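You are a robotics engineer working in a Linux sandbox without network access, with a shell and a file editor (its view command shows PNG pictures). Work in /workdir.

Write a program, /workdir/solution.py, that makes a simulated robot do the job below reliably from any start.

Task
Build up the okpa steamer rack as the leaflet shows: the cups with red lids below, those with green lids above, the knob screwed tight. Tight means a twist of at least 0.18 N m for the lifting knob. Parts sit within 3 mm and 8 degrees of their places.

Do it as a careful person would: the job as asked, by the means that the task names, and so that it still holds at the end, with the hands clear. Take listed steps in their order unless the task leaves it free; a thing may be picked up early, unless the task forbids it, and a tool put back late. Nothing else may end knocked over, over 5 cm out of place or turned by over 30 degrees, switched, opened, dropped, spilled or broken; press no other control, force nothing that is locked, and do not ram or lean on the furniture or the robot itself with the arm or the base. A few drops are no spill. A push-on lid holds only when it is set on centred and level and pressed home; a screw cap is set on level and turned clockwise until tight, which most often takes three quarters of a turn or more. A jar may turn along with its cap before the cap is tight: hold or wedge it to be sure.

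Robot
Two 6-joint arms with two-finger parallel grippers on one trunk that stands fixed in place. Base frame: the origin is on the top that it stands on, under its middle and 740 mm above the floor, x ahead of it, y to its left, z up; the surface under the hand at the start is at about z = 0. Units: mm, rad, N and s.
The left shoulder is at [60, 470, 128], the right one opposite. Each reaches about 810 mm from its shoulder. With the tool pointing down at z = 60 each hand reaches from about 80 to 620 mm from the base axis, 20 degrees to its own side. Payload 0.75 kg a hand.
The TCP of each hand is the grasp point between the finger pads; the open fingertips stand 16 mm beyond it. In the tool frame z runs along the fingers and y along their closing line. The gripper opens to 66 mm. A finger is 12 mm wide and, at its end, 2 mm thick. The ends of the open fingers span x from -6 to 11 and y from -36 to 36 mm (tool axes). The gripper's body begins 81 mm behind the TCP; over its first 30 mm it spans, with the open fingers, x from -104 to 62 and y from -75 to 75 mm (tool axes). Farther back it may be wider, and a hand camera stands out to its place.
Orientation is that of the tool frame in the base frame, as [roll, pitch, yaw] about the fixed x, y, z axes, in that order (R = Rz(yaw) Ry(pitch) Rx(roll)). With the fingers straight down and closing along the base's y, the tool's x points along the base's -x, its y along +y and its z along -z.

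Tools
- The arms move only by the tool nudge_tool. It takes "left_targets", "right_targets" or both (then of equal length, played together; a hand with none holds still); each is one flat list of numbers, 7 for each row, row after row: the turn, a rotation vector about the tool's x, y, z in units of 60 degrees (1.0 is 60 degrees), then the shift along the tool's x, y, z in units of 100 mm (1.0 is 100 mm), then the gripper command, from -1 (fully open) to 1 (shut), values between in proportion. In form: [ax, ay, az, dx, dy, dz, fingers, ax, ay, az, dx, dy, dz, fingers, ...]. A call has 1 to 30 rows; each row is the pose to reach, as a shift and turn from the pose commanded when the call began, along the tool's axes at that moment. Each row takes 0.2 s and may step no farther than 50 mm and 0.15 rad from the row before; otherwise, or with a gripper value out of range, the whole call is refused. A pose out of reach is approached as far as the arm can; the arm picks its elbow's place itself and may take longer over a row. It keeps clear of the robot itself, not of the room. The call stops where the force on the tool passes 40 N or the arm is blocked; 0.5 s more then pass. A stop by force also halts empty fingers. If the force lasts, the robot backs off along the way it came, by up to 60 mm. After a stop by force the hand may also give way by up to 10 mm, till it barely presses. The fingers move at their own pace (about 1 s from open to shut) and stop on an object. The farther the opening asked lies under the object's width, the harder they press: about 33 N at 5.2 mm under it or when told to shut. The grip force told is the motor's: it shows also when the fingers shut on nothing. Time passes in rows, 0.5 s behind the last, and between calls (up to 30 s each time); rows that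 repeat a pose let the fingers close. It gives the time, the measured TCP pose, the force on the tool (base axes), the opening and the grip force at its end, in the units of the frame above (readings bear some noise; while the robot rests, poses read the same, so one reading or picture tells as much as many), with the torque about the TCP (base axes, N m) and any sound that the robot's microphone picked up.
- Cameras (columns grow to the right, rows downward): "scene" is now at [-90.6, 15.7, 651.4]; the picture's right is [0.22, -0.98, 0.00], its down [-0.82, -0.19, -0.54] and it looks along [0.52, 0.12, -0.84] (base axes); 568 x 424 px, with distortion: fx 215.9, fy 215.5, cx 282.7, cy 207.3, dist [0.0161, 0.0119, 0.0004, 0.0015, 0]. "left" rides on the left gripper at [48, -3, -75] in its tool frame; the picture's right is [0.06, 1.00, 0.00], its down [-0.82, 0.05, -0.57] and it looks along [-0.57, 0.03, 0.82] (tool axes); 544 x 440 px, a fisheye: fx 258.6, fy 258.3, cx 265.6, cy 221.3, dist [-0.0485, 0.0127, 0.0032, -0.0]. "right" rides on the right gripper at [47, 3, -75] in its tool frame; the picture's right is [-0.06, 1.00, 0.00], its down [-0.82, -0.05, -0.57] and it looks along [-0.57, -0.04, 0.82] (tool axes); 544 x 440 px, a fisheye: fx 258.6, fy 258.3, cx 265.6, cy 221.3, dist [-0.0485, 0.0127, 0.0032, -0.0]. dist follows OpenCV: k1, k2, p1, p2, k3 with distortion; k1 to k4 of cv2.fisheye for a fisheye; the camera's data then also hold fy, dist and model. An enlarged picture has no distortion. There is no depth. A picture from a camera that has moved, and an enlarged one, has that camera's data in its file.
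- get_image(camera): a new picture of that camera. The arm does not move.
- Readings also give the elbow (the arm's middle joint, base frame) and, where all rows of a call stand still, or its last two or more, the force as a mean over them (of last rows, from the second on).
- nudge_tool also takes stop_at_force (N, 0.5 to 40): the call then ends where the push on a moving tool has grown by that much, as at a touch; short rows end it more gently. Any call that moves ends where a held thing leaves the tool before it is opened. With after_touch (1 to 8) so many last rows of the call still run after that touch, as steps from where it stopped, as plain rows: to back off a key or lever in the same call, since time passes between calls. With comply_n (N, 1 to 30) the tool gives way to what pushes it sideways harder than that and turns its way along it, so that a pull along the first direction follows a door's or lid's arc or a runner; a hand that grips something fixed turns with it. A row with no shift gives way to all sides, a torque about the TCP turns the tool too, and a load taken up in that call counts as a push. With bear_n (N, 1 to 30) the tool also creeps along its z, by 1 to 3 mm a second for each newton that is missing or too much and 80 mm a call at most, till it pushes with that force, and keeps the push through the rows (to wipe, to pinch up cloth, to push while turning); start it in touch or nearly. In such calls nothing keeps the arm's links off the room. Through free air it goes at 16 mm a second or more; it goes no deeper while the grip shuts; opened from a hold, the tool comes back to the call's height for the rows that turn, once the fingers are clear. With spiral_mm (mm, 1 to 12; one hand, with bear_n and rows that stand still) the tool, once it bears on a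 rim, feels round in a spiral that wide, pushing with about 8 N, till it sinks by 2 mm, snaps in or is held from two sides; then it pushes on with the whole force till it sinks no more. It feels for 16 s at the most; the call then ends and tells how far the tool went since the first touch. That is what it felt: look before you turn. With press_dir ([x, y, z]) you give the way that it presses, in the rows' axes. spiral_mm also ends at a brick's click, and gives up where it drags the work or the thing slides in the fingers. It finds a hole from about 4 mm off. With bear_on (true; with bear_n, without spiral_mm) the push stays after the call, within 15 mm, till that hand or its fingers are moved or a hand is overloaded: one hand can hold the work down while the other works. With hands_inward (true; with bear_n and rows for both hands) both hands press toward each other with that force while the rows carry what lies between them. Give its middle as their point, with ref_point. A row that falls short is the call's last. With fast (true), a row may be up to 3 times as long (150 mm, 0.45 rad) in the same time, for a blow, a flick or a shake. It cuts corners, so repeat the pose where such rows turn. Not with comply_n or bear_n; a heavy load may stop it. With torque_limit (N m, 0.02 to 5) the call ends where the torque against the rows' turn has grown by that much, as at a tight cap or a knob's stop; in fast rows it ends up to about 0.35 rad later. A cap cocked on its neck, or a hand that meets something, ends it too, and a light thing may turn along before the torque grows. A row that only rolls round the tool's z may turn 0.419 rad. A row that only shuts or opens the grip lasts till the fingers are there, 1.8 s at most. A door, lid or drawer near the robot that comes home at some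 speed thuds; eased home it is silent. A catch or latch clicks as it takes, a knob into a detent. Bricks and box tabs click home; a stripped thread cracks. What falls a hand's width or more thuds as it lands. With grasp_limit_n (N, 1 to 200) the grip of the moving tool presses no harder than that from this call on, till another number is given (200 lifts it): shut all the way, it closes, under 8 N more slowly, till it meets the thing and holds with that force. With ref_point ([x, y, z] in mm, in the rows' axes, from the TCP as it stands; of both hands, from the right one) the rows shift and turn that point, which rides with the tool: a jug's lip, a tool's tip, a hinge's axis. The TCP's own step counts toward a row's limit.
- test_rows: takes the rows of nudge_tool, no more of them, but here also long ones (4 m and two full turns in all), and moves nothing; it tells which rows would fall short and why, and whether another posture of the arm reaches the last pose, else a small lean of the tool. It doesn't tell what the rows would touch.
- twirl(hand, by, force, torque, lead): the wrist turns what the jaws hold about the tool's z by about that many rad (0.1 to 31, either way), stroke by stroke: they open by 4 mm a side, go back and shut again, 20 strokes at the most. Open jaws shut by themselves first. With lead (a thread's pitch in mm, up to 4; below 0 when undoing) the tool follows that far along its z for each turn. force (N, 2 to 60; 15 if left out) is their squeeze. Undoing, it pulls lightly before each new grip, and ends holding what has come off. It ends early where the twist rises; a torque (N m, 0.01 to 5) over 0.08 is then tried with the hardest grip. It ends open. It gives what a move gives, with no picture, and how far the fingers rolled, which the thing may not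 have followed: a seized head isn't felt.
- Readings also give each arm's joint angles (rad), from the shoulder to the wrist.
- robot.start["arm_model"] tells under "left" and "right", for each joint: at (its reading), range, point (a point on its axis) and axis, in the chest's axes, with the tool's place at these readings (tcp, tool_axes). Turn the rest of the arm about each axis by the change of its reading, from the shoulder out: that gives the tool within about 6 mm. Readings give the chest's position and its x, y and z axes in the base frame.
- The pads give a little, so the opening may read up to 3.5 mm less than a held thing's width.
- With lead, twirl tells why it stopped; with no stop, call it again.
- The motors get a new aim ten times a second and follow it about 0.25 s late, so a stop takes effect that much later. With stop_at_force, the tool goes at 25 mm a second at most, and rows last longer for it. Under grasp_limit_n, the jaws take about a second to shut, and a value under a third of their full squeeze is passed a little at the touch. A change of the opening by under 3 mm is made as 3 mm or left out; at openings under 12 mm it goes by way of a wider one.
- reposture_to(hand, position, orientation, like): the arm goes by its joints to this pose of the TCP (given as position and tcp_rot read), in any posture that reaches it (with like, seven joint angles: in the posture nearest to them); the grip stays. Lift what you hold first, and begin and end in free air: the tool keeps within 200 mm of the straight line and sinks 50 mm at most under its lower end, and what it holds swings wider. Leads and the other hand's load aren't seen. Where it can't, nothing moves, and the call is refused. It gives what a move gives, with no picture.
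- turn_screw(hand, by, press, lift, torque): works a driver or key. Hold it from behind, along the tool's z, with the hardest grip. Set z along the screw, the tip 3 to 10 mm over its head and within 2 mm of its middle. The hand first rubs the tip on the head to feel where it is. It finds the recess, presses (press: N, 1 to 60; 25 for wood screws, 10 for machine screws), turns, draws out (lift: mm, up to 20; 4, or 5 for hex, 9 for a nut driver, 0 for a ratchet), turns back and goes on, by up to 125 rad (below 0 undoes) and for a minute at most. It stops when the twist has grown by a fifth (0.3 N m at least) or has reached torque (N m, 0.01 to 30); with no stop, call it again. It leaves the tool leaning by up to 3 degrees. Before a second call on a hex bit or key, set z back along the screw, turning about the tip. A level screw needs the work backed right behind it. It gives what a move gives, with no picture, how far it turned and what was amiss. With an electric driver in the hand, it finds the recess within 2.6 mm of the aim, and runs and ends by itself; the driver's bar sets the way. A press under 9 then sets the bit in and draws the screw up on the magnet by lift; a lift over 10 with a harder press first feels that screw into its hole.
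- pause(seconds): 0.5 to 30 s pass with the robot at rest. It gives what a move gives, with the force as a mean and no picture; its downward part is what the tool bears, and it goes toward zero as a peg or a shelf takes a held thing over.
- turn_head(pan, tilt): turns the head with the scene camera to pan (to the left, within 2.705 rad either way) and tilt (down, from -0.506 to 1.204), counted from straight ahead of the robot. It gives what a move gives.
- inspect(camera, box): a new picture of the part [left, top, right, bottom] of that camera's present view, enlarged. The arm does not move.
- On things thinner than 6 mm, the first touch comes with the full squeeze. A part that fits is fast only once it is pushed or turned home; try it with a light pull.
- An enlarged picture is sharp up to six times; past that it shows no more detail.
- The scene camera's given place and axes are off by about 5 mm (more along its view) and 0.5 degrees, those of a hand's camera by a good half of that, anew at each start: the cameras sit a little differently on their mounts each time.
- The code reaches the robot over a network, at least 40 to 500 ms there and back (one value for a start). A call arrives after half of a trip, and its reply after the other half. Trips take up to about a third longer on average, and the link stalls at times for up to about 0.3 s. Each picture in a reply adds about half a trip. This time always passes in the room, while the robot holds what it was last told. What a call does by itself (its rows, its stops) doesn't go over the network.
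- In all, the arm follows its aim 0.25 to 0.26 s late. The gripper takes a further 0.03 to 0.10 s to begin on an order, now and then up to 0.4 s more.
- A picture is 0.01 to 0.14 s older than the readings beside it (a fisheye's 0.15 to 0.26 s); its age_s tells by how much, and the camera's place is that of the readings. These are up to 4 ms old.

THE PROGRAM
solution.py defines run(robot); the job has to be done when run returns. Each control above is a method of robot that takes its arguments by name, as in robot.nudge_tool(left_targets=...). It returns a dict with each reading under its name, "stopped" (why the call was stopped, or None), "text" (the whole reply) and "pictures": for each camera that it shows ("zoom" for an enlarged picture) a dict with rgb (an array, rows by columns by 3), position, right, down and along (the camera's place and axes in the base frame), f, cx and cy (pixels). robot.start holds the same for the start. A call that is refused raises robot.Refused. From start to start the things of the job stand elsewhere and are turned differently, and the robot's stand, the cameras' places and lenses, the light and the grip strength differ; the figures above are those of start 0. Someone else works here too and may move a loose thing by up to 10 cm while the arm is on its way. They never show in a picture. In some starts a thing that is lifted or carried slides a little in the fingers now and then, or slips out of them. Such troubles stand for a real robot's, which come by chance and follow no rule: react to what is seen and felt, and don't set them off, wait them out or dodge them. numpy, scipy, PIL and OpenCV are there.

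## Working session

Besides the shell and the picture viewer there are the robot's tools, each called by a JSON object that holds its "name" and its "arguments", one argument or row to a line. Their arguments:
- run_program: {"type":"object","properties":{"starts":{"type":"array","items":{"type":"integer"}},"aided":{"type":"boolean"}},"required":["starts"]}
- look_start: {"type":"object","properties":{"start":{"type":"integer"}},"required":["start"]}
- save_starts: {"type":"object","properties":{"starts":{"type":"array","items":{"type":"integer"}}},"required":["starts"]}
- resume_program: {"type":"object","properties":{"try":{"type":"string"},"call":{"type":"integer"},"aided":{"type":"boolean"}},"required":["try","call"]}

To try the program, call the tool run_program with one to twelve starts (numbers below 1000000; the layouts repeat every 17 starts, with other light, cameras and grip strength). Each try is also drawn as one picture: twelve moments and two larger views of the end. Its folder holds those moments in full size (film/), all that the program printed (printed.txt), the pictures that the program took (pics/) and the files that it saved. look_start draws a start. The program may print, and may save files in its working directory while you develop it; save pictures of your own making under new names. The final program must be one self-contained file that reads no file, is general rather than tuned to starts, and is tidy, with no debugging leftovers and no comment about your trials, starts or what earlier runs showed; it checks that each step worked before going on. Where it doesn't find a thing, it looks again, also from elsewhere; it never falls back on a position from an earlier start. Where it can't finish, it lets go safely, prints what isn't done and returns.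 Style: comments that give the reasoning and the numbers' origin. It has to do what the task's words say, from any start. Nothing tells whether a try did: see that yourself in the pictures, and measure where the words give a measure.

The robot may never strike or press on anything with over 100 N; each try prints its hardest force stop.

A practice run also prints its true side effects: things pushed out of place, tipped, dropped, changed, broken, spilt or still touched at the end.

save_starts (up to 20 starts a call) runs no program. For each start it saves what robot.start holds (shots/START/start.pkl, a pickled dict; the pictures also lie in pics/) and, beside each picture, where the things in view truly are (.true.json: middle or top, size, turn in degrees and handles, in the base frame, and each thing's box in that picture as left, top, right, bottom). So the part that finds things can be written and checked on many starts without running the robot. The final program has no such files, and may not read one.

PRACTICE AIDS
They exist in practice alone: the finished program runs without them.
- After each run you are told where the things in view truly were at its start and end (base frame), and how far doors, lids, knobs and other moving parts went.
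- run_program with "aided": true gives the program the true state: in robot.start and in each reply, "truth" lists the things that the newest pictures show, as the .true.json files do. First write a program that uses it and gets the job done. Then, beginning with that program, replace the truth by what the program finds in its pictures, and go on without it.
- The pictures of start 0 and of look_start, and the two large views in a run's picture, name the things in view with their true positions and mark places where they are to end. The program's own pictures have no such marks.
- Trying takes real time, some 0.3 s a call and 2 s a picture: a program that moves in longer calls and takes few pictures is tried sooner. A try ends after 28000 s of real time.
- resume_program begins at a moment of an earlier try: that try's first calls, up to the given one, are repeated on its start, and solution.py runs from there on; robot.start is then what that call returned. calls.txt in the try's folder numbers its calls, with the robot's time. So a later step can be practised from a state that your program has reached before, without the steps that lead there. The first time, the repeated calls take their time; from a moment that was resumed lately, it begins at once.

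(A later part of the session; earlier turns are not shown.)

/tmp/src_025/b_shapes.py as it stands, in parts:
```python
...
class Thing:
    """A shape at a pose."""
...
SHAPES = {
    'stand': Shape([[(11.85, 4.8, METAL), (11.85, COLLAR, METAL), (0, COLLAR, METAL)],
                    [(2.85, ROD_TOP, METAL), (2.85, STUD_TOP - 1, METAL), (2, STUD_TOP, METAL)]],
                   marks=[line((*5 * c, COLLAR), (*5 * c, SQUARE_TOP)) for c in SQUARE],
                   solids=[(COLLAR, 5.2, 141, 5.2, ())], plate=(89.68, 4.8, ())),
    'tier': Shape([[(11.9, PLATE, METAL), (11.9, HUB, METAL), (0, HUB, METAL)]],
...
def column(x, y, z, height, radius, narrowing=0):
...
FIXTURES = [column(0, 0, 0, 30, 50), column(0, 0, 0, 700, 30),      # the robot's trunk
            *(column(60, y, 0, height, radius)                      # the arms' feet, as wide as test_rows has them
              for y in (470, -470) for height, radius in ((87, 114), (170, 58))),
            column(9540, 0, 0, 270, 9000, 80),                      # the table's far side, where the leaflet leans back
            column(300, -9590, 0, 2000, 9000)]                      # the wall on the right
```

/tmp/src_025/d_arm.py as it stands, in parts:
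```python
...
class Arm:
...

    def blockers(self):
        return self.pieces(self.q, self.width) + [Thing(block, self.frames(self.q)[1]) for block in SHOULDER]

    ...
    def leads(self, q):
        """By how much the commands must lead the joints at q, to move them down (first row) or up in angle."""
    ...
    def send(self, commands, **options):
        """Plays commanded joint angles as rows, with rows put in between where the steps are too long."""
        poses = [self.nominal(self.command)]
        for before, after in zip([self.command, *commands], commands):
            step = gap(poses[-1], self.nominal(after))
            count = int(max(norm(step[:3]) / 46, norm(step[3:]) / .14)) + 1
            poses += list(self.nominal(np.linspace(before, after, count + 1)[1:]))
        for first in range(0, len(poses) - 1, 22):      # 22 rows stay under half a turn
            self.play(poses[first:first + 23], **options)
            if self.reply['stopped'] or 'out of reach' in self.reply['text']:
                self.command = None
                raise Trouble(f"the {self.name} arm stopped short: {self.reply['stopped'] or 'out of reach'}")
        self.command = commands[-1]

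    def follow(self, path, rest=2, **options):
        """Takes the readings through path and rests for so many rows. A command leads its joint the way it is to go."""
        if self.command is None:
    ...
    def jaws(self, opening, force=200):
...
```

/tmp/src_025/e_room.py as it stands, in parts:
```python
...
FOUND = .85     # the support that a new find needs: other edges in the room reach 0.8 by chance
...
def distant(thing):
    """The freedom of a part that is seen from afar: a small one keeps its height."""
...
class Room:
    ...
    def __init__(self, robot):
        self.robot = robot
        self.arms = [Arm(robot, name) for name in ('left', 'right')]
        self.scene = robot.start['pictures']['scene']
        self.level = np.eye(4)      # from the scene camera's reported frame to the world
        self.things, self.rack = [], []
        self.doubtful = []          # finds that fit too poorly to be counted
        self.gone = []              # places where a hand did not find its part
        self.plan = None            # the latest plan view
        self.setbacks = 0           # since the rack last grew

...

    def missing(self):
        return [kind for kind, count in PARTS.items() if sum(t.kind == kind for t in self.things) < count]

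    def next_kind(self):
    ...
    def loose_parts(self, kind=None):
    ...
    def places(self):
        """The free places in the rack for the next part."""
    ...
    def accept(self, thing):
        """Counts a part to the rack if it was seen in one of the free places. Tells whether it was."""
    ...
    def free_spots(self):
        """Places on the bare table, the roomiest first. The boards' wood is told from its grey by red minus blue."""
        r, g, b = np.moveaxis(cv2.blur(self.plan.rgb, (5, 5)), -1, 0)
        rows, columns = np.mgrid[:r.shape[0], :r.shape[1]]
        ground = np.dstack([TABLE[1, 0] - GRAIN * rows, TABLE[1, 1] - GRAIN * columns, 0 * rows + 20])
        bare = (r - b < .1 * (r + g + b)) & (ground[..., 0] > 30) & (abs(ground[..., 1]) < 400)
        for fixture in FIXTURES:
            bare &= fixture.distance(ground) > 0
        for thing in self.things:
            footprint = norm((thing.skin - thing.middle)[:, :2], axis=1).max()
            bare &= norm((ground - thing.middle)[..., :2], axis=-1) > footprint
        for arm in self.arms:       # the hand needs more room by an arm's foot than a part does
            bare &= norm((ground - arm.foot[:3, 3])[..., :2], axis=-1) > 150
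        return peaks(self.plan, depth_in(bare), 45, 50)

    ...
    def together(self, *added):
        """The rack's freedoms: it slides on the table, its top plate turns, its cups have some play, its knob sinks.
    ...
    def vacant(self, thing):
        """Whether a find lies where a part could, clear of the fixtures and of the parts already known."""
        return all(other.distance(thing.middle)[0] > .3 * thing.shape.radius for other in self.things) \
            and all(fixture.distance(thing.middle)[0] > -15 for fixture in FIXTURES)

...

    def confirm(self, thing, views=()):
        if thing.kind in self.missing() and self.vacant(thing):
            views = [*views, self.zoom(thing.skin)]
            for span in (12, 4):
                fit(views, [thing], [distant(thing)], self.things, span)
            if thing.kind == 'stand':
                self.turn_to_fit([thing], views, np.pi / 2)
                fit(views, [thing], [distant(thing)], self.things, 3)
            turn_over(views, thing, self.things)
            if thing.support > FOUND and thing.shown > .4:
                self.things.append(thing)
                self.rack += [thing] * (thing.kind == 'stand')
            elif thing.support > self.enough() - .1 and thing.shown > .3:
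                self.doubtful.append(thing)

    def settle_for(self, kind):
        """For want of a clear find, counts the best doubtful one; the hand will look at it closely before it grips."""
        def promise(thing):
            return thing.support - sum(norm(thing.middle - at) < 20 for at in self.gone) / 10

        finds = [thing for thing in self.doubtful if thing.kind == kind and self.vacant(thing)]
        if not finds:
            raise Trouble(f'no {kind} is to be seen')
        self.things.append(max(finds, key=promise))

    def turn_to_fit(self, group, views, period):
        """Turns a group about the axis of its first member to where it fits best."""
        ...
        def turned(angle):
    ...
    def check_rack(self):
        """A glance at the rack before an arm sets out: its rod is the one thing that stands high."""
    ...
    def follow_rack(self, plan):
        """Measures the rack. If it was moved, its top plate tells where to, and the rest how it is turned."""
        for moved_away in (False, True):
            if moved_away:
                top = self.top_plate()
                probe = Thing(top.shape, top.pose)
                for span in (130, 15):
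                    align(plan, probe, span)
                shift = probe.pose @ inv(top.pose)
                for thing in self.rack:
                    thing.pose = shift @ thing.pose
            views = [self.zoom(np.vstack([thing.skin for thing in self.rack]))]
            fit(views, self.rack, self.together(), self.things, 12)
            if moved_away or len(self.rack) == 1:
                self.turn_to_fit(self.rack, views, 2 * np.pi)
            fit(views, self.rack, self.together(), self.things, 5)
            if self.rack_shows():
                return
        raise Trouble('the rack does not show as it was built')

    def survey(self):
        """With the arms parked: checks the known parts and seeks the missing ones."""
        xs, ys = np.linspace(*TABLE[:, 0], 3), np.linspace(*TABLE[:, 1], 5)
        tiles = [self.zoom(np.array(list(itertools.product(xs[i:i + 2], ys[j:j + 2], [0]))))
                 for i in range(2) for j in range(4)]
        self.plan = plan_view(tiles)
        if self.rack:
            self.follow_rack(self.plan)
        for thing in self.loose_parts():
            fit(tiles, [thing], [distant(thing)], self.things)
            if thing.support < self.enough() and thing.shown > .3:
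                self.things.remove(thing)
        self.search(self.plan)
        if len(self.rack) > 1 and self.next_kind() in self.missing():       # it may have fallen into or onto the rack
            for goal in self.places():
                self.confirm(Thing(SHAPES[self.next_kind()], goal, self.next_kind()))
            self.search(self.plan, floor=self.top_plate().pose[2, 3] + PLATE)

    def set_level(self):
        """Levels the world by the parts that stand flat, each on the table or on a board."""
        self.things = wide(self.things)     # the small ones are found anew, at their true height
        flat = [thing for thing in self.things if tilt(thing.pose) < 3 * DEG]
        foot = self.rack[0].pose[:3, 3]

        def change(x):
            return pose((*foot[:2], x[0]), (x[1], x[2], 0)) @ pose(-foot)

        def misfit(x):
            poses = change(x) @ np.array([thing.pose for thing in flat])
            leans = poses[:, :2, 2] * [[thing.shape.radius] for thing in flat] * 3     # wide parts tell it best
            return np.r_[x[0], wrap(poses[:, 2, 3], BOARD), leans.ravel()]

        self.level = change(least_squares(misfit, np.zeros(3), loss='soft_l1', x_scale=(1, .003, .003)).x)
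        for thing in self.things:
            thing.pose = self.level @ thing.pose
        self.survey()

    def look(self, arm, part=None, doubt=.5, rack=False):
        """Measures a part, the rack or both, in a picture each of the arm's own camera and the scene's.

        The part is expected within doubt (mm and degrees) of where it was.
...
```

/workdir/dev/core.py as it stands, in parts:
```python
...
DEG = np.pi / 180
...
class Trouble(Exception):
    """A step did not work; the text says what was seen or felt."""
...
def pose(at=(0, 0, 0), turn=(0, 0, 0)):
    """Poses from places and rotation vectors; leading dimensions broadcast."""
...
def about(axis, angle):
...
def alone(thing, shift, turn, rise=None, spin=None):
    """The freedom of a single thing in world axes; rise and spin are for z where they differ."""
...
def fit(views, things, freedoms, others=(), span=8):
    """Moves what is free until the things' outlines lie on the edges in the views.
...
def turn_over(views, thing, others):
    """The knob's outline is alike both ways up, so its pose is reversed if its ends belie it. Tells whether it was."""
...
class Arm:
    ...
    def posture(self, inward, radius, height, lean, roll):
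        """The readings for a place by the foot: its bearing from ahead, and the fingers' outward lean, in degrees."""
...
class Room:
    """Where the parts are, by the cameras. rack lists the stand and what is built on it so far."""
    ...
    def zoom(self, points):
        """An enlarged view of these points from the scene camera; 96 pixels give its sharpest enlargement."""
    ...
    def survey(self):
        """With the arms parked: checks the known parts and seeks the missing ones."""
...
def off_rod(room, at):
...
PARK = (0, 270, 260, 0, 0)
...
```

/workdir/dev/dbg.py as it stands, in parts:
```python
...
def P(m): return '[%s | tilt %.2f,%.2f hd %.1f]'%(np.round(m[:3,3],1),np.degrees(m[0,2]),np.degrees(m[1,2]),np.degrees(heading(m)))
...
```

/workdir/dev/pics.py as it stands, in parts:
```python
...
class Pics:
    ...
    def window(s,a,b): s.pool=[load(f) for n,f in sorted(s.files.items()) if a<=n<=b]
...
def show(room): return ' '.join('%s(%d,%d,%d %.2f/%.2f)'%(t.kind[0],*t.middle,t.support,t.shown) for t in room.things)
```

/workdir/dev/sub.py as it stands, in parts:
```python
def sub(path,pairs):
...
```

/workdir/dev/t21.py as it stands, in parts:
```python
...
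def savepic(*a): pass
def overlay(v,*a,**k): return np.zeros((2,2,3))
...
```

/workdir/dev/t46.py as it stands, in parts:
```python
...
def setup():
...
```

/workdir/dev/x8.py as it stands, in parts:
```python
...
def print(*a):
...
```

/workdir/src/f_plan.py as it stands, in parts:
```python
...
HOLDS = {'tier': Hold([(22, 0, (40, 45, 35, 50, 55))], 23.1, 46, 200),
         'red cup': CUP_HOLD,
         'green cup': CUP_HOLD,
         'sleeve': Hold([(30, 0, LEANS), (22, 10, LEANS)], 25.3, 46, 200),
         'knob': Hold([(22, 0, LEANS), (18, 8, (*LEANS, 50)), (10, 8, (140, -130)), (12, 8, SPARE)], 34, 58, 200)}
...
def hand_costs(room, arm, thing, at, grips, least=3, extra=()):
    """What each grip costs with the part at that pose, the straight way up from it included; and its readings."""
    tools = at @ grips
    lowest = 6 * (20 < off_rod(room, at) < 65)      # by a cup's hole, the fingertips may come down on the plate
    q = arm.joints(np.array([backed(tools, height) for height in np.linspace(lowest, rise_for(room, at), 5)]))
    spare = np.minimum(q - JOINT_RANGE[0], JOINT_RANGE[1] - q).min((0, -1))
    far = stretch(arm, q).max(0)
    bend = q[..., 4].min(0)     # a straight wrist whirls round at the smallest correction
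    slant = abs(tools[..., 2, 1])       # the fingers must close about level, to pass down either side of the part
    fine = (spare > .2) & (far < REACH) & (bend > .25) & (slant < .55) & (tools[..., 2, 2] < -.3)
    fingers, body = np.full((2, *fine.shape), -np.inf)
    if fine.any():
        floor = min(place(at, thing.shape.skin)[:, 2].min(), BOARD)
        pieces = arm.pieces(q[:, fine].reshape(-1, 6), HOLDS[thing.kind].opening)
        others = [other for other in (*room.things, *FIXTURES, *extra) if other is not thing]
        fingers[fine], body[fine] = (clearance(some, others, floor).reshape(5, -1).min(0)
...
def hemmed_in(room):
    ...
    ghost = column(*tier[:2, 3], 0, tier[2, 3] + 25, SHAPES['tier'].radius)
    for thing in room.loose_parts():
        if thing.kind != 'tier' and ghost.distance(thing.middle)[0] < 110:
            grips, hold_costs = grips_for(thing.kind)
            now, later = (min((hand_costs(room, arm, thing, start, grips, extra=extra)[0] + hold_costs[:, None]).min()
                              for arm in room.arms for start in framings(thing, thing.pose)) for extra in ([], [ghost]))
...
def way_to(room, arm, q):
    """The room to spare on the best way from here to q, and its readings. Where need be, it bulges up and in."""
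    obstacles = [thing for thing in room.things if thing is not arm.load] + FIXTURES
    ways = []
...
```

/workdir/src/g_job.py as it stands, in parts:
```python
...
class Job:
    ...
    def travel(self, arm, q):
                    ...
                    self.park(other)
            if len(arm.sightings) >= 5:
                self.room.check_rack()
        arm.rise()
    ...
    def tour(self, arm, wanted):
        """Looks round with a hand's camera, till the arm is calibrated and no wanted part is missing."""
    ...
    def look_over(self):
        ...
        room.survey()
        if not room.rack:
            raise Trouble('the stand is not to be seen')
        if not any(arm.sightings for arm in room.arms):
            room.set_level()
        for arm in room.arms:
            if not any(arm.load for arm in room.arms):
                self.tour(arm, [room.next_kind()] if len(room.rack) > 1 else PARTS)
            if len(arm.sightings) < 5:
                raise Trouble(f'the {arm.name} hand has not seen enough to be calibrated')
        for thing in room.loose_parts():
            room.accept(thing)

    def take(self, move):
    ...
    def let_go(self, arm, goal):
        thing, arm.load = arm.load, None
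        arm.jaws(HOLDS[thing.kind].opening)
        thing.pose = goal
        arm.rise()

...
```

```bash
cd /workdir && cat > dev/t47.py <<'E'
from pics import *
rb=Pics('/workdir/runs/029_start111',111); room=Room(rb)
for a in room.arms: a.q=a.posture(*PARK)
_c=Room.confirm; ims=[]
def confirm(self,thing,views=()):
    _c(self,thing,views)
    if thing.kind=='stand' and thing.shown:
        print(P(thing.pose),thing.support,thing.shown); ims.append(overlay(self.zoom(thing.skin),[thing],self.things,2))
Room.confirm=confirm
rb.window(9,31); room.survey(); print(show(room))
savepic('/tmp/m.png',ims[0])
E
python3 dev/t47.py; ls runs/029_start111/pics | grep png | sed -n 4,70p | tr '\n' ' '
```

```text
[[279.6  73.1   6.6] | tilt -0.25,-0.76 hd 99.4] 0.80424887 1.0
[[515.1 422.7   4.2] | tilt 2.09,-1.20 hd 73.6] 0.32827953 0.5725190839694656
[[335.4 587.    7.6] | tilt -0.72,1.09 hd 0.0] 0.41077644 1.0
t(509,420,34 0.97/1.00) t(431,-384,32 0.99/1.00) r(177,249,34 1.00/1.00) r(241,-253,42 1.00/1.00) r(279,482,42 1.00/1.00) r(357,-59,34 1.00/1.00) g(88,300,34 1.00/1.00) g(337,252,43 1.00/1.00) g(243,-130,43 1.00/1.00) g(241,-341,42 0.98/1.00) k(521,-111,18 0.97/1.00) s(479,-12,24 0.97/1.00)
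009_zoom.png 010_zoom.png 011_zoom.png 012_zoom.png 013_zoom.png 014_zoom.png 015_zoom.png 016_zoom.png 017_zoom.png 019_zoom.png 020_zoom.png 021_zoom.png 022_zoom.png 023_zoom.png 025_zoom.png 026_zoom.png 027_zoom.png 028_zoom.png 029_zoom.png 031_zoom.png 032_zoom.png 033_zoom.png 035_zoom.png 039_zoom.png 040_zoom.png 041_zoom.png 042_zoom.png 043_zoom.png 044_zoom.png 045_zoom.png 046_zoom.png 047_zoom.png 049_zoom.png 050_zoom.png 054_zoom.png 055_zoom.png 056_zoom.png 057_zoom.png 058_zoom.png 059_zoom.png 060_zoom.png 061_zoom.png 062_zoom.png 063_zoom.png 065_zoom.png 068_zoom.png 069_zoom.png 071_zoom.png 072_zoom.png 073_zoom.png 074_zoom.png 075_zoom.png 076_zoom.png 077_zoom.png 078_zoom.png 079_zoom.png 081_zoom.png 082_zoom.png 083_zoom.png 084_zoom.png 085_zoom.png 086_zoom.png 087_zoom.png 088_zoom.png 090_zoom.png 093_left.png 095_left.png 
```

View /tmp/m.png

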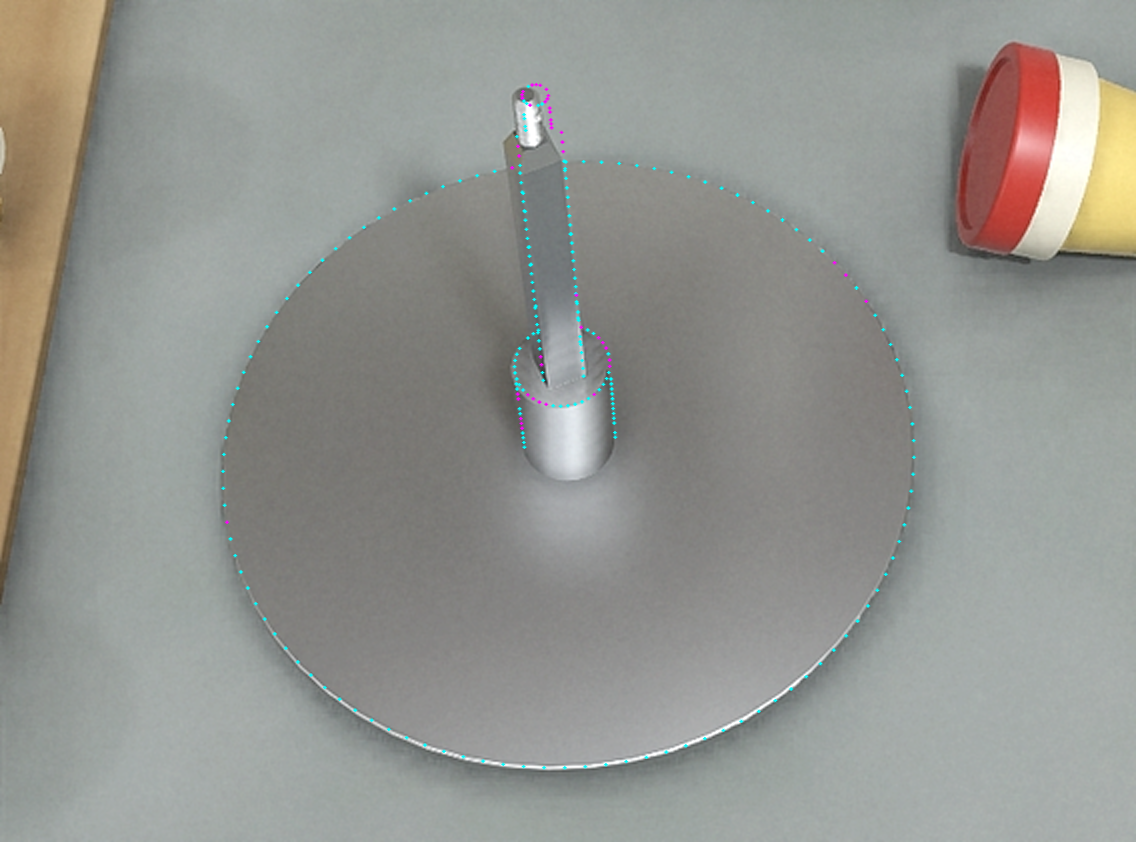

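```bash
cd /workdir && cp -r src /tmp/src_029 && PYTHONPATH=$PYTHONPATH:dev python3 - <<'E'
from sub import sub
sub('src/b_shapes.py',[('''            *(column(60, y, 0, height, radius)                      # the arms' feet, as wide as test_rows has them
              for y in (470, -470) for height, radius in ((87, 114), (170, 58))),
''',''),
('''            column(300, -9590, 0, 2000, 9000)]                      # the wall on the right
''','''            column(300, -9590, 0, 2000, 9000)]                      # the wall on the right
FOOT = [column(0, 0, 0, 87, 107), column(0, 0, 0, 170, 58)]         # an arm's; test_rows counts its plate that high
''')])
sub('src/d_arm.py',[('''    def blockers(self):
''','''    def footing(self):
        """The arm's foot, where the calibration has it."""
        return [Thing(piece.shape, pose((*self.foot[:2, 3] + self.errors[6:8], 0))) for piece in FOOT]

    def blockers(self):
'''),
('''            if self.reply['stopped'] or 'out of reach' in self.reply['text']:
                self.command = None
                raise Trouble(f"the {self.name} arm stopped short: {self.reply['stopped'] or 'out of reach'}")
''','''            if self.reply['stopped'] or 'out of reach' in self.reply['text']:
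                self.command = None
                # The robot also calls a pose out of reach where the commands merely lead the joints by 3 degrees.
                if self.reply['stopped'] or abs(self.q + self.leads(self.q).mean(0) - commands[-1]).max() > 2 * DEG:
                    raise Trouble(f"the {self.name} arm stopped short: {self.reply['stopped'] or 'out of reach'}")
                return
''')])
sub('src/e_room.py',[('''    def missing(self):
''','''    def fixtures(self):
        return FIXTURES + [piece for arm in self.arms for piece in arm.footing()]

    def missing(self):
'''),
('for fixture in FIXTURES:','for fixture in self.fixtures():'),
('for fixture in FIXTURES)','for fixture in self.fixtures())'),
('''            views = [*views, self.zoom(thing.skin)]
            for span in (12, 4):
                fit(views, [thing], [distant(thing)], self.things, span)
            if thing.kind == 'stand':
                self.turn_to_fit([thing], views, np.pi / 2)
                fit(views, [thing], [distant(thing)], self.things, 3)
            turn_over(views, thing, self.things)
            if thing.support > FOUND and thing.shown > .4:
                self.things.append(thing)
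                self.rack += [thing] * (thing.kind == 'stand')
''','''            views = [*views, self.zoom(thing.skin)]
            # The edges of the square rod draw a fit astray, unless it starts with the stand turned about right.
            turns = np.arange(0, 90, 10) * DEG if thing.kind == 'stand' else [0]
            tries = [Thing(thing.shape, thing.pose @ about(Z, turn), thing.kind) for turn in turns]
            for probe, span in itertools.product(tries, (12, 4)):
                fit(views, [probe], [distant(probe)], self.things, span)
            thing = max(tries, key=lambda probe: probe.support)
            turn_over(views, thing, self.things)
            if thing.support > FOUND and thing.shown > .4:
                self.count(thing)
'''),
('''    def confirm(self, thing, views=()):
''','''    def count(self, thing):
        self.things.append(thing)
        if thing.kind == 'stand':
            self.rack.append(thing)

    def confirm(self, thing, views=()):
'''),
('''        self.things.append(max(finds, key=promise))
''','''        self.count(max(finds, key=promise))
'''),
('''        """Measures the rack. If it was moved, its top plate tells where to, and the rest how it is turned."""
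        for moved_away''','''        """Measures the rack. If it was moved, its top plate tells where to, and the rest how it is turned."""
        before = [thing.pose for thing in self.rack]
        for moved_away'''),
('''                return
        raise Trouble('the rack does not show as it was built')
''','''                return
        for thing, at in zip(self.rack, before):
            thing.pose = at
        raise Trouble('the rack does not show as it was built')

    def seek_in_place(self):
        """Counts the next part to the rack if it sits there after all: it may have slipped home, or shown poorly."""
        kind = self.next_kind()
        for goal in self.places() if kind else ():
            thing = Thing(SHAPES[kind], goal, kind)
            known = [other for other in self.loose_parts(kind) if norm(other.middle - thing.middle) < 25]
            if known or kind in self.missing():
                things, others = [*self.rack, thing], [other for other in self.things if other not in known]
                views = [self.zoom(np.vstack([each.skin for each in things]))]
                for span in (12, 5):        # the rod or the hole leaves it no way to be off but upward
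                    fit(views, things, [*self.together(thing), alone(thing, .5, DEG, 3, 3 * DEG)], others, span)
                if (known or thing.support > FOUND) and thing.shown > .3 and self.accept(thing):
                    self.things = others + [thing]
                    return
'''),
('''        if self.rack:
            self.follow_rack(self.plan)
''','''        if self.rack:
            self.seek_in_place()
            self.follow_rack(self.plan)
'''),
('''        if len(self.rack) > 1 and self.next_kind() in self.missing():       # it may have fallen into or onto the rack
            for goal in self.places():
                self.confirm(Thing(SHAPES[self.next_kind()], goal, self.next_kind()))
''','''        if len(self.rack) > 1 and self.next_kind() in self.missing():       # it may have fallen onto the rack
''')])
sub('src/f_plan.py',[('(*room.things, *FIXTURES, *extra)','(*room.things, *room.fixtures(), *extra)'),
('if thing is not arm.load] + FIXTURES','if thing is not arm.load] + room.fixtures()')])
sub('src/g_job.py',[('''            raise Trouble('the stand is not to be seen')
''','''            room.settle_for('stand')
'''),
('''        for thing in room.loose_parts():
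            room.accept(thing)

''','''
'''),
('''        thing, arm.load = arm.load, None
        arm.jaws(HOLDS[thing.kind].opening)
        thing.pose = goal
''','''        thing, arm.load = arm.load, None
        thing.pose = goal
        arm.jaws(HOLDS[thing.kind].opening)
''')])
E
grep -n FIXTURES src/*.py; python3 dev/build.py; awk 'length>120 {print FILENAME": "FNR": "length}' src/*.py; python3 dev/t47.py; cat >> dev/t46.py <<'E'
    for lost in (True,False):
        rb,room,tier=setup()
        if lost: room.things.remove(tier)
        else: tier.pose=pose((3,-2,4))@tier.pose
        rb.window(424,434); room.survey(); print(lost,len(room.rack),show(room))
E
python3 dev/t46.py | tail -2
```

```text
src/b_shapes.py:202:FIXTURES = [column(0, 0, 0, 30, 50), column(0, 0, 0, 700, 30),      # the robot's trunk
src/e_room.py:51:        return FIXTURES + [piece for arm in self.arms for piece in arm.footing()]
t(509,420,34 0.97/1.00) t(431,-384,32 0.99/1.00) s(278,73,86 0.92/1.00) r(177,249,34 1.00/1.00) r(241,-253,42 1.00/1.00) r(279,482,42 1.00/1.00) r(357,-59,34 1.00/1.00) g(88,300,34 1.00/1.00) g(337,252,43 1.00/1.00) g(243,-130,43 1.00/1.00) g(241,-341,42 0.98/1.00) k(521,-111,18 0.97/1.00) s(479,-12,24 0.97/1.00)
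t(410,-310,21 0.96/0.94) t(504,431,28 0.98/0.95) s(338,132,79 0.89/1.00) r(478,-112,34 1.00/1.00) r(96,266,29 1.00/1.00) r(238,-208,34 0.99/1.00) r(249,540,41 0.99/1.00) g(237,-295,34 0.98/1.00) g(232,437,40 0.99/1.00) g(496,56,27 1.00/1.00) g(164,-62,28 0.98/1.00) k(475,-15,18 0.98/1.00) s(486,190,24 0.95/1.00)
False 8 t(339,135,60 0.90/0.16) s(339,135,80 0.91/0.27) r(310,85,44 0.94/0.61) r(390,106,44 0.85/0.35) r(369,187,45 0.80/0.35) r(287,165,44 0.98/0.45) g(237,-295,33 0.99/1.00) g(232,437,40 0.99/1.00) g(497,57,27 1.00/0.84) g(164,-63,27 0.98/1.00) k(475,-15,18 1.00/1.00) s(339,135,95 0.00/0.00) t(339,135,130 0.95/0.94)Traceback (most recent call last):
  File "/workdir/dev/t47.py", line 11, in <module>
    savepic('/tmp/m.png',ims[0])
                         ~~~^^^
IndexError: list index out of range
```

```bash
cd /workdir && python3 dev/t46.py | tail -4 | cut -c1-60; PYTHONPATH=$PYTHONPATH:dev python3 - <<'E'
from sub import sub
sub('src/g_job.py',[('''        if not room.rack:
            room.settle_for('stand')
        if not any(arm.sightings for arm in room.arms):
            room.set_level()
''','''        for arm in room.arms:
            if not room.rack:
                self.tour(arm, ['stand'])
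        if not room.rack:
            room.settle_for('stand')
        if not room.levelled:
            room.set_level()
'''),
('''            if len(arm.sightings) >= 5:
                self.room.check_rack()''','''            if len(arm.sightings) >= 5 and self.room.rack:
                self.room.check_rack()''')])
sub('src/e_room.py',[('''        self.things, self.rack = [], []
''','''        self.levelled = False
        self.things, self.rack = [], []
'''),
('''            thing.pose = self.level @ thing.pose
        self.survey()
''','''            thing.pose = self.level @ thing.pose
        for arm in self.arms:
            arm.sightings = []      # any so far were taken in the old frame
        self.levelled = True
        self.survey()
''')])
E
python3 dev/build.py; cat > dev/x15.py <<'E'
# the scene camera's surveys miss the stand until a hand has looked; the second tier's release is interrupted
_confirm=Room.confirm
def confirm(self,thing,views=()):
    if thing.kind!='stand' or views: _confirm(self,thing,views)
Room.confirm=confirm
_let=_Job.let_go; DONE=[]
def let_go(self,arm,goal):
    thing=arm.load; _let(self,arm,goal)
    if off_rod(self.room,goal)<65 and thing.kind+str(len(self.room.rack)>3) not in DONE:
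        DONE.append(thing.kind+str(len(self.room.rack)>3))
        if len(DONE)%2==0 or thing.kind=='tier' and len(self.room.rack)>3: self.room.things.remove(thing)
        raise Trouble('staged on '+thing.kind+(' (known)' if thing in self.room.things else ' (forgotten)'))
_Job.let_go=let_go
E
python3 dev/build.py dev/dbg.py dev/rec.py dev/x8.py dev/x15.py
```

```text
t(410,-310,21 0.96/0.94) t(504,431,28 0.98/0.95) s(338,132,7
True 8 t(339,135,60 0.90/0.16) s(339,135,80 0.91/0.27) r(310
t(410,-310,21 0.96/0.94) t(504,431,28 0.98/0.95) s(338,132,7
False 8 t(339,135,60 0.90/0.16) s(339,135,80 0.91/0.27) r(31
```

{"name": "run_program", "arguments": {
  "starts": [115,110],
  "aided": true
}}

```text
start 115: the program ran to its end; ended at 878 s after 739 calls; force stops 0; side effects: none; picture: runs/034_start115/film.png
truly, at the start (base frame, mm): steamer stand middle [328.0, 171.0, 80.0], turned 166.0 degrees; steamer tier middle [418.0, 490.0, 24.0], turned -90.0 degrees; red okpa cup middle [152.0, 603.0, 25.0], turned 16.0 degrees; red okpa cup middle [238.0, -165.0, 35.0], turned 130.0 degrees; red okpa cup middle [275.0, 341.0, 35.0], turned -50.0 degrees; red okpa cup middle [334.0, 45.0, 25.0], turned -165.0 degrees; steamer tier middle [443.0, -248.0, 24.0], turned -59.0 degrees; green okpa cup middle [151.0, -266.0, 26.0], turned -146.0 degrees; green okpa cup middle [144.0, 312.0, 26.0], turned -174.0 degrees; green okpa cup middle [154.0, -16.0, 25.0], turned -117.0 degrees; green okpa cup middle [380.0, 328.0, 35.0], turned 93.0 degrees; spacer sleeve middle [490.0, 205.0, 20.0], turned -113.0 degrees; lifting knob middle [464.0, -53.0, 23.0], turned -39.0 degrees; right cup board middle [360.0, -150.0, 5.0], turned -90.0 degrees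; steamer leaflet middle [640.0, 245.0, 133.0], turned -89.0 degrees; left cup board middle [360.0, 450.0, 5.0], turned -90.0 degrees
truly, at the end (base frame, mm): steamer stand middle [334.0, 169.0, 80.0], turned 165.0 degrees; steamer tier middle [334.0, 169.0, 60.0], turned 165.0 degrees; red okpa cup middle [384.0, 198.0, 44.0], turned 52.0 degrees; red okpa cup middle [282.0, 139.0, 44.0], turned -158.0 degrees; red okpa cup middle [305.0, 220.0, 44.0], turned -67.0 degrees; red okpa cup middle [364.0, 117.0, 44.0], turned -168.0 degrees; steamer tier middle [334.0, 169.0, 130.0], turned 74.0 degrees; green okpa cup middle [151.0, -266.0, 26.0], turned -146.0 degrees; green okpa cup middle [144.0, 312.0, 26.0], turned -174.0 degrees; green okpa cup middle [154.0, -16.0, 25.0], turned -117.0 degrees; green okpa cup middle [380.0, 328.0, 35.0], turned 93.0 degrees; spacer sleeve middle [335.0, 169.0, 95.0], turned -124.0 degrees; lifting knob middle [464.0, -53.0, 23.0], turned -39.0 degrees; left cup board middle [360.0, 450.0, 5.0], turned -90.0 degrees; yellow t-shirt middle [300.0, 744.0, 35.0], its own corners (two of the hem, then the upper outer ends) [[295.0, 663.0, 2.0], [277.0, 739.0, 1.0], [398.0, 761.0, 1.0], [227.0, 683.0, 3.0]], the middle of its top edge [352.0, 836.0, 2.0], 17% lying open; right cup board middle [360.0, -150.0, 5.0], turned -90.0 degrees
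[39] Looking again: the rack has been moved.
[204] Looking again: the tier does not go onto the rod.
[274] Looking again: staged on tier (known).
[383] Looking again: staged on red cup (forgotten).
[480] Looking again: staged on red cup (known).
[580] Looking again: staged on sleeve (forgotten).
[633] Looking again: staged on tier (forgotten).
[648] Looking again: the rack does not show as it was built.
[661] Looking again: the rack does not show as it was built.
[674] Looking again: the rack does not show as it was built.
[687] Looking again: the rack does not show as it was built.
[700] Looking again: the rack does not show as it was built.
[713] Looking again: the rack does not show as it was built.
[726] Looking again: the rack does not show as it was built.
[739] Looking again: the rack does not show as it was built.
[739] Not done: tier, green cup, green cup, green cup, green cup, knob, tightening the knob.
[739] real 1807 cpu 222

start 110: the program ran to its end; ended at 973 s after 683 calls; force stops 0; side effects: none; picture: runs/034_start110/film.png
truly, at the start (base frame, mm): steamer stand middle [333.0, 128.0, 80.0], turned 104.0 degrees; steamer tier middle [499.0, 429.0, 24.0], turned 7.0 degrees; red okpa cup middle [241.0, 535.0, 35.0], turned -50.0 degrees; red okpa cup middle [238.0, -215.0, 35.0], turned 130.0 degrees; red okpa cup middle [91.0, 258.0, 26.0], turned 162.0 degrees; red okpa cup middle [479.0, -117.0, 35.0], turned 55.0 degrees; steamer tier middle [412.0, -316.0, 24.0], turned -4.0 degrees; green okpa cup middle [238.0, -303.0, 35.0], turned 90.0 degrees; green okpa cup middle [225.0, 431.0, 35.0], turned 162.0 degrees; green okpa cup middle [163.0, -71.0, 25.0], turned 95.0 degrees; green okpa cup middle [495.0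, 54.0, 26.0], turned -85.0 degrees; spacer sleeve middle [484.0, 188.0, 20.0], turned -42.0 degrees; lifting knob middle [477.0, -20.0, 14.0], turned 160.0 degrees; right cup board middle [360.0, -200.0, 5.0], turned -90.0 degrees; steamer leaflet middle [640.0, 100.0, 133.0], turned -90.0 degrees; left cup board middle [336.0, 405.0, 5.0], turned -91.0 degrees
truly, at the end (base frame, mm): steamer stand middle [335.0, 126.0, 80.0], turned 103.0 degrees; steamer tier middle [335.0, 126.0, 60.0], turned -75.0 degrees; red okpa cup middle [386.0, 96.0, 44.0], turned 42.0 degrees; red okpa cup middle [284.0, 156.0, 44.0], turned 168.0 degrees; red okpa cup middle [305.0, 75.0, 44.0], turned 103.0 degrees; steamer tier middle [335.0, 126.0, 130.0], turned 102.0 degrees; green okpa cup middle [303.0, 77.0, 114.0], turned 161.0 degrees; green okpa cup middle [285.0, 159.0, 114.0], turned 113.0 degrees; green okpa cup middle [367.0, 176.0, 114.0], turned 125.0 degrees; green okpa cup middle [384.0, 95.0, 114.0], turned -71.0 degrees; lifting knob middle [335.0, 126.0, 159.0], turned 114.0 degrees; left cup board middle [336.0, 405.0, 5.0], turned -91.0 degrees; yellow t-shirt middle [300.0, 694.0, 35.0], its own corners (two of the hem, then the upper outer ends) [[295.0, 613.0, 2.0], [277.0, 689.0, 1.0], [398.0, 711.0, 1.0], [227.0, 633.0, 3.0]], the middle of its top edge [352.0, 786.0, 2.0], 17% lying open; right cup board middle [360.0, -200.0, 5.0], turned -90.0 degrees
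[158] Looking again: staged on tier (known).
[204] Looking again: staged on red cup (forgotten).
[283] Looking again: staged on red cup (known).
[353] Looking again: staged on sleeve (forgotten).
[402] Looking again: staged on tier (forgotten).
[449] Looking again: staged on green cup (forgotten).
[615] Looking again: staged on knob (known).
[683] The rack is built and its knob is tight.
[683] real 2092 cpu 154
```

```bash
cd /workdir && cp /tmp/sol_029.py solution.py; awk -F'[][]' '$2>=130 && $2<=275' runs/034_start115/say.txt | cut -c1-215 | head -90; echo ...;  awk -F'[][]' '$2>=595 && $2<=662' runs/034_start115/say.txt | cut -c1-215
```

```text
[131] look l drift [-1.8  1.  -1.3] [-0.3  0.  -0.4] | load 0.98 by [0.4 0.4 0.8] [0.5 0.6 0.4]
[131] width 23.1
[135] look l drift [-1.7 -0.2  0. ] [ 0.3  0.1 -0.5] | stand 0.90 by [ 0.4  0.1 -0.5] [-0.1  0.  -0.2] | load 0.96 by [ 0.9 -1.4 -2.5] [-0.  -0.4  0.1]
[137] dip 7 -> 5.8 [[ -1.1   2.6 171.9] | tilt -2.64,3.21 hd -90.1] [-1.1, 0.2, 1.0]
[139] look l drift [-1.4  0.2  0.8] [ 0.2  0.3 -0.2] | stand 0.88 by [-0. -0. -0.] [ 0.  -0.  -0.1] | load 0.95 by [-0.2  0.  -1.2] [0.  0.2 0.1]
[140] trim 1 [ 0.3 -0.8] [ 0.1 -0.1  0. ] -> [0.4 0. ] [-0.  -0.1  0.5]
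[142] look l drift [-0.9  0.5  0.6] [ 0.2  0.4 -0. ] | stand 0.88 by [-0. -0. -0.] [ 0.  -0.  -0.1] | load 0.94 by [0.1 0.2 0. ] [0.1 0.  0.1]
[143] dip 8 -> 5.6 [[ -0.2   0.9 166. ] | tilt -2.13,2.47 hd -90.6] [-0.8, 0.2, 2.2]
[144] dip 8 -> 1.0 [[  1.2   1.9 165. ] | tilt -2.15,1.66 hd -91.0] [0.5, 5.6, 5.3]
[146] look l drift [ 2.3  0.4 -1.9] [0.1 1.1 0.6] | stand 0.86 by [ 0.  -0.1 -0.1] [-0.1  0.  -0. ] | load 0.86 by [-0.4  0.2  4. ] [-0.4  6.4 -1.1]
[151] trim 5 [-5.2 -0.4] [ 0.3 -5.8 -0.1] -> [-0.4  0.4] [-0.9 -4.7  0.4]
[152] dip 8 -> 5.1 [[ -2.4  -0.3 153.5] | tilt 4.09,1.22 hd -90.5] [-2.6, 3.2, 0.4]
[157] trim 5 [0.4 0.5] [-1.  -4.8  0.5] -> [0.4 0.3] [-1.  -2.7 -1.1]
[158] dip 8 -> 5.9 [[ -2.3  -0.5 150. ] | tilt 2.18,0.19 hd -88.8] [-2.9, 3.6, 0.9]
[163] trim 5 [1.3 0.6] [-1.1 -2.4 -1.2] -> [0.2 0.6] [-0.7 -0.7 -2.1]
[164] dip 8 -> 4.7 [[ -0.6   0.3 147.1] | tilt 0.69,-0.19 hd -87.7] [-3.3, 2.6, 4.0]
[169] trim 5 [ 0.2 -0. ] [-0.7 -0.7 -2.3] -> [0.2 0.4] [-0.9 -0.4 -2.3]
[170] dip 8 -> -0.4 [[  0.    0.4 147.5] | tilt 0.09,-0.81 hd -87.7] [-8.5, 3.2, 9.9]
[172] look l drift [-0.6  0.7 -0.9] [-0.2  0.3  0.6] | stand 0.81 by [-0.4 -0.1 -0.6] [ 0.   0.1 -0.2] | load 0.87 by [-0.4  0.4 -1.4] [-1.6  0.  -1.7]
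[177] trim 5 [ 2.  -0.4] [-1.1  0.1 -1.8] -> [0.2 0.4] [-0.8  1.1 -2.1]
[178] dip 8 -> 0.0 [[  2.    0.1 148.6] | tilt -1.38,-0.48 hd -84.9] [-9.4, -0.4, 13.4]
[180] look l drift [ 0.2 -0.1 -0.6] [0.1 0.3 0.3] | stand 0.88 by [ 2.7 -0.8  0. ] [ 0.  -0.   0.2] | load 0.91 by [-1.  -0.2 -0.6] [-0.2  1.6 -0. ]
[185] trim 5 [-0.3  0.7] [-0.8 -0.3 -8.1] -> [-0.9  0.9] [-2.4 -0.1 -6.9]
[186] dip 8 -> 0.1 [[ -0.9   0.4 149.9] | tilt 0.47,-1.67 hd -86.1] [-4.5, -0.5, 14.7]
[188] look l drift [-0.6  0.1 -0.6] [0.1 0.1 0.1] | stand 0.91 by [ 0.2  0.  -0.1] [-0.  -0.  -0.3] | load 0.87 by [ 0.1 -0.3 -0.5] [-0.1  0.8 -0.1]
[193] trim 5 [1.7 2.3] [-2.4 -1.1 -1.4] -> [-0.2  0.6] [-1.2  1.  -3.4]
[194] dip 8 -> -0.3 [[  0.6   1.2 149.9] | tilt -1.00,-0.68 hd -83.5] [-8.6, 0.4, 11.1]
[196] look l drift [-0.5  0.9  0.1] [0.2 0.  0.1] | stand 0.97 by [2.6 1.3 0. ] [-0.  -0.   0.4] | load 0.90 by [-0.7  0.6 -0.4] [-0.1  1.3 -0. ]
[201] trim 5 [ 1.6 -1.1] [-1.2 -0.4 -9.2] -> [0.8 1.9] [-2.4 -0.  -7.1]
[202] dip 8 -> 0.8 [[  0.1  -2.1 144.1] | tilt 0.56,-3.06 hd -86.0] [-5.7, 0.4, 7.3]
[204] look l drift [-2.8  0.1 -1. ] [ 0.4 -0.  -0.3] | stand 1.00 by [ 2.1 -1.3  0. ] [-0.  -0.   0.2] | load 0.96 by [ 0.  -0.7  0.9] [-0.4  6.4  0.5]
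[204] PRINT Looking again: the tier does not go onto the rod.
[217] SEEN missing [] sightings [7, 5] t(325,469,259 t61) t(443,-253,32) r(273,333,43) r(238,-171,43) r(149,593,33 t75) r(333,37,33 t75) g(142,304,34) g(153,-23,34 t75) g(377,320,43) g(151,-272,35 t75) s(339,165,81)
[221] look l drift [-3.4  2.5  0.9] [ 0.7  0.1 -0.2] | load 0.87 by [-2.2  3.9  2.2] [ 0.5 -2.7 -0.6]
[228] look l drift [-2.2  0.7 -0.7] [-0.3  0.4 -0.7] | tier 0.97 by [1.1 2.  0. ] [0.1 0.  0.6]
[228] TAKE tier left cost 2.4 at [[415.6 484.4  17.5] | tilt 0.09,-0.07 hd -14.1] lean 50 t 288 real 593 cpu 66
[232] look l drift [-2.   0.5 -1.6] [-0.2  0.2 -0.5] | tier 0.96 by [ 0.2  0.1 -0.3] [ 0. -0. -0.]
[235] look l drift [-3.2  0.3 -1.6] [-0.3  0.2 -0.7] | tier 0.98 by [ 0.1  0.1 -0.1] [ 0.  -0.   0.1]
[240] look l drift [-1.9  0.6 -1.4] [-0.   0.3 -0.7] | load 0.95 by [0.1 0.7 1.9] [0.6 0.8 0.7]
[240] width 23.1
[244] look l drift [-0.8 -0.2 -0.5] [0.  0.2 0. ] | stand 0.95 by [ 0.2  0.1 -0.3] [ 0.1  0.1 -0.3] | load 0.99 by [ 0.4 -1.5 -1.6] [-0.4  0.  -0.7]
[246] dip 7 -> 6.4 [[ -1.3   2.5 169.9] | tilt -2.39,3.27 hd -90.1] [-0.4, 1.2, 0.8]
[248] look l drift [-0.7  0.7 -1.3] [ 0.2  0.3 -0.3] | stand 0.95 by [ 0.  -0.2  0.1] [-0.  -0.1  0.2] | load 0.97 by [0.5 0.7 0.4] [ 0.1 -0.   0.4]
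[251] trim 3 [ 0.3 -2. ] [0.3 0.2 0.6] -> [-0.2 -0.3] [0.7 0.1 0.9]
[253] look l drift [-0.   0.3 -0.6] [ 0.1  0.3 -0.2] | stand 0.95 by [-0.1  0.  -0. ] [0.  0.  0.2] | load 0.96 by [-0.9 -0.6  0.2] [ 0.2 -0.1 -0.1]
[254] trim 1 [-1.1  0.1] [0.8 0.3 1.2] -> [-0.7  0.5] [0.9 0.  1.1]
[256] look l drift [-0.4  0.4 -1.1] [ 0.2  0.3 -0.2] | stand 0.94 by [ 0. -0. -0.] [0.  0.  0.1] | load 0.95 by [0.5 0.2 0.2] [-0. -0.  0.]
[257] dip 8 -> 8.1 [[ -0.9   0.6 159.4] | tilt -1.09,2.39 hd -91.1] [-1.5, 5.6, -3.3]
[258] dip 8 -> 6.1 [[  0.2  -1.7 153.3] | tilt -0.71,2.11 hd -91.3] [-0.3, 1.5, -0.8]
[259] trim 1 [0.  1.8] [ 1.1 -0.3  1.3] -> [-0.   0.5] [ 0.5 -0.2  1.1]
[260] dip 8 -> 4.4 [[ -0.2  -0.1 148.5] | tilt -0.07,0.73 hd -91.2] [-2.8, 4.7, -0.1]
[261] dip 8 -> -0.2 [[  0.4   0.6 148.7] | tilt -0.15,0.00 hd -91.2] [-9.5, 9.9, 8.3]
[263] look l drift [ 0.7  0.4 -2.5] [ 0.2  0.6 -0. ] | stand 0.92 by [-0.2 -0.3 -0. ] [-0.   0.   0.5] | load 0.97 by [ 0.4 -0.2  1.6] [-0.  1.  0.]
[268] trim 5 [-1.7 -0.5] [-0.2 -1.   1.7] -> [2. 0.] [ 1.6 -1.5  0.5]
[269] dip 8 -> 8.7 [[ -4.2  -1.5 133.8] | tilt 2.35,1.15 hd -90.0] [2.7, 3.7, -0.4]
[274] PRINT Looking again: staged on tier (known).
...
[598] look r drift [-2.  -2.2  0.5] [ 0.3 -0.1  0.4] | tier 0.96 by [-0.6  0.1  0.6] [-0.1  0.1 -0. ]
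[601] look r drift [-2.2 -2.7  1.2] [ 0.4 -0.   0.5] | tier 0.95 by [ 0.1 -0.  -0.2] [-0.1  0.1 -0.1]
[606] look r drift [-1.7 -3.3  0. ] [ 0.1 -0.   0.5] | load 0.94 by [-2.3 -1.8  0.1] [-0.3  0.8  0. ]
[606] width 23.1
[611] look r drift [ 1.4  0.8 -3.2] [-0.5 -0.6  0.3] | stand 0.92 by [-0.   0.  -1.3] [0.  0.1 0. ] hd -15.3 askew 0.6 true -15 -15 | load 0.90 by [2.5 1.5 2.5] [ 0.6 -1.  -0.5]
[613] dip 7 -> 11.7 [[ -0.5  -0.4 172.2] | tilt 0.13,-2.76 hd -179.9] [-2.4, -6.4, -1.7]
[615] look r drift [ 1.5  0.2 -4.1] [-0.3 -0.4  0.1] | stand 0.94 by [ 0.1 -0.1  0. ] [-0.  0. -0.] hd -15.3 askew 0.5 true -15 -15 | load 0.89 by [ 0.9 -0.3  0.6] [-0.1 -0.1  0.1]
[616] dip 8 -> 10.8 [[ -0.4  -1.3 160.3] | tilt 0.28,-1.64 hd -179.9] [-3.4, -7.8, -1.9]
[621] trim 5 [0.4 0.9] [-0.4 -0.3 -0.1] -> [-0.2  0. ] [-0.5  0.1 -0.4]
[622] dip 8 -> 9.7 [[ -0.   -0.9 149.5] | tilt 0.05,-0.78 hd -179.6] [-0.7, -4.8, -0.6]
[625] trim 3 [0.2 0.9] [-0.4  0.  -0.4] -> [-0.  -0.7] [-0.6  0.2 -0.6]
[626] dip 8 -> 9.1 [[ -0.2   1.4 140.1] | tilt 0.01,-0.34 hd -179.4] [-4.5, -10.1, -0.1]
[628] trim 2 [-0.1 -1. ] [-0.7  0.2 -0.6] -> [ 0.4 -0.5] [-0.5  0.2 -0.3]
[629] dip 8 -> 6.6 [[ -0.1   0.5 131.6] | tilt -0.14,0.61 hd -179.6] [0.7, 3.4, 2.2]
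[633] PRINT Looking again: staged on tier (forgotten).
[646] ACCEPT? tier 0.94 [[-1.4 -1.   3.7] | tilt 0.14,-0.07 hd -0.1]
[648] PRINT Looking again: the rack does not show as it was built.
[659] ACCEPT? tier 0.93 [[-1.4 -1.   3.6] | tilt 0.13,-0.11 hd -0.1]
[661] PRINT Looking again: the rack does not show as it was built.
```

```bash
cd /workdir && grep "ACCEPT\|PRINT\|SEEN" runs/034_start110/say.txt | cut -c1-150; PYTHONPATH=$PYTHONPATH:dev python3 - <<'E'
from sub import sub
sub('src/g_job.py',[('if len(arm.sightings) >= 5 and self.room.rack:','if len(arm.sightings) >= 5 and self.room.levelled:')])
sub('src/e_room.py',[('''        if self.rack:
            self.seek_in_place()
''','''        if self.levelled:
            self.seek_in_place()
''')])
E
python3 dev/build.py dev/dbg.py dev/rec.py dev/x8.py dev/x15.py
```

```text
[125] SEEN missing [] sightings [7, 7] t(410,-310,23) t(504,431,23) r(479,-112,34) r(96,266,24) r(238,-207,35) r(248,540,35) g(237,-295,35) g(232,437,
[158] PRINT Looking again: staged on tier (known).
[171] ACCEPT? tier 0.92 [[-0.4  0.1  0.3] | tilt 0.01,0.06 hd 0.3]
[172] SEEN missing [] sightings [7, 7] t(410,-310,23) r(479,-112,34) r(96,266,24) r(238,-207,35) r(248,540,35) g(237,-295,35) g(232,437,34) g(497,57,2
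[204] PRINT Looking again: staged on red cup (forgotten).
[218] ACCEPT? red cup 0.99 [[ 0.7 -0.1 -0.8] | tilt -1.23,0.15 hd 0.3]
[219] SEEN missing [] sightings [7, 7] t(410,-310,23) r(96,266,24) r(238,-207,35) r(248,540,35) g(237,-295,35) g(232,437,34) g(497,57,25) g(164,-62,25
[254] ACCEPT? red cup 1.00 [[ 0.7  0.6 -0.3] | tilt -0.89,0.13 hd 180.0]
[283] PRINT Looking again: staged on red cup (known).
[296] ACCEPT? red cup 0.99 [[ 0.4  0.4 -0.9] | tilt -1.03,0.47 hd -0.0]
[297] SEEN missing [] sightings [7, 7] t(410,-310,23) r(238,-207,35) g(237,-295,35) g(232,437,34) g(497,57,25) g(165,-62,25 t75) s(337,133,79) k(475,-
[324] ACCEPT? red cup 0.97 [[0.5 0.3 0. ] | tilt -0.32,-0.40 hd -75.0]
[353] PRINT Looking again: staged on sleeve (forgotten).
[365] ACCEPT? sleeve 0.94 [[-0.  -0.   0.3] | tilt -0.22,0.02 hd -0.0]
[366] SEEN missing [] sightings [7, 7] t(410,-310,23) g(237,-295,35) g(232,437,34) g(497,57,25) g(164,-62,25 t75) s(337,133,79) k(475,-15,17)
[402] PRINT Looking again: staged on tier (forgotten).
[414] ACCEPT? tier 0.93 [[-0.2  0.   0.7] | tilt 0.18,0.01 hd -0.9]
[415] SEEN missing [] sightings [7, 7] g(237,-295,35) g(232,437,34) g(497,57,25) g(165,-62,25 t75) s(337,133,79) k(475,-15,17)
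[449] PRINT Looking again: staged on green cup (forgotten).
[462] ACCEPT? green cup 0.99 [[ 0.6  0.2 -0.5] | tilt -1.56,0.64 hd -0.0]
[463] SEEN missing [] sightings [7, 7] g(237,-295,35) g(497,57,25) g(165,-62,25 t75) s(337,133,79) k(475,-15,17)
[492] ACCEPT? green cup 0.95 [[1.1 0.3 0. ] | tilt -0.99,0.07 hd -150.0]
[518] ACCEPT? green cup 0.96 [[0.1 1.  0.2] | tilt -0.64,-0.17 hd 180.0]
[576] ACCEPT? green cup 1.00 [[1.  0.7 0.2] | tilt -0.62,-0.10 hd -150.0]
[615] PRINT Looking again: staged on knob (known).
[627] ACCEPT? knob 0.77 [[ 0.2  0.  -0.3] | tilt -0.31,-0.30 hd 0.0]
[628] SEEN missing [] sightings [7, 7] s(337,133,79)
[683] PRINT The rack is built and its knob is tight.
[683] PRINT real 2092 cpu 154
```

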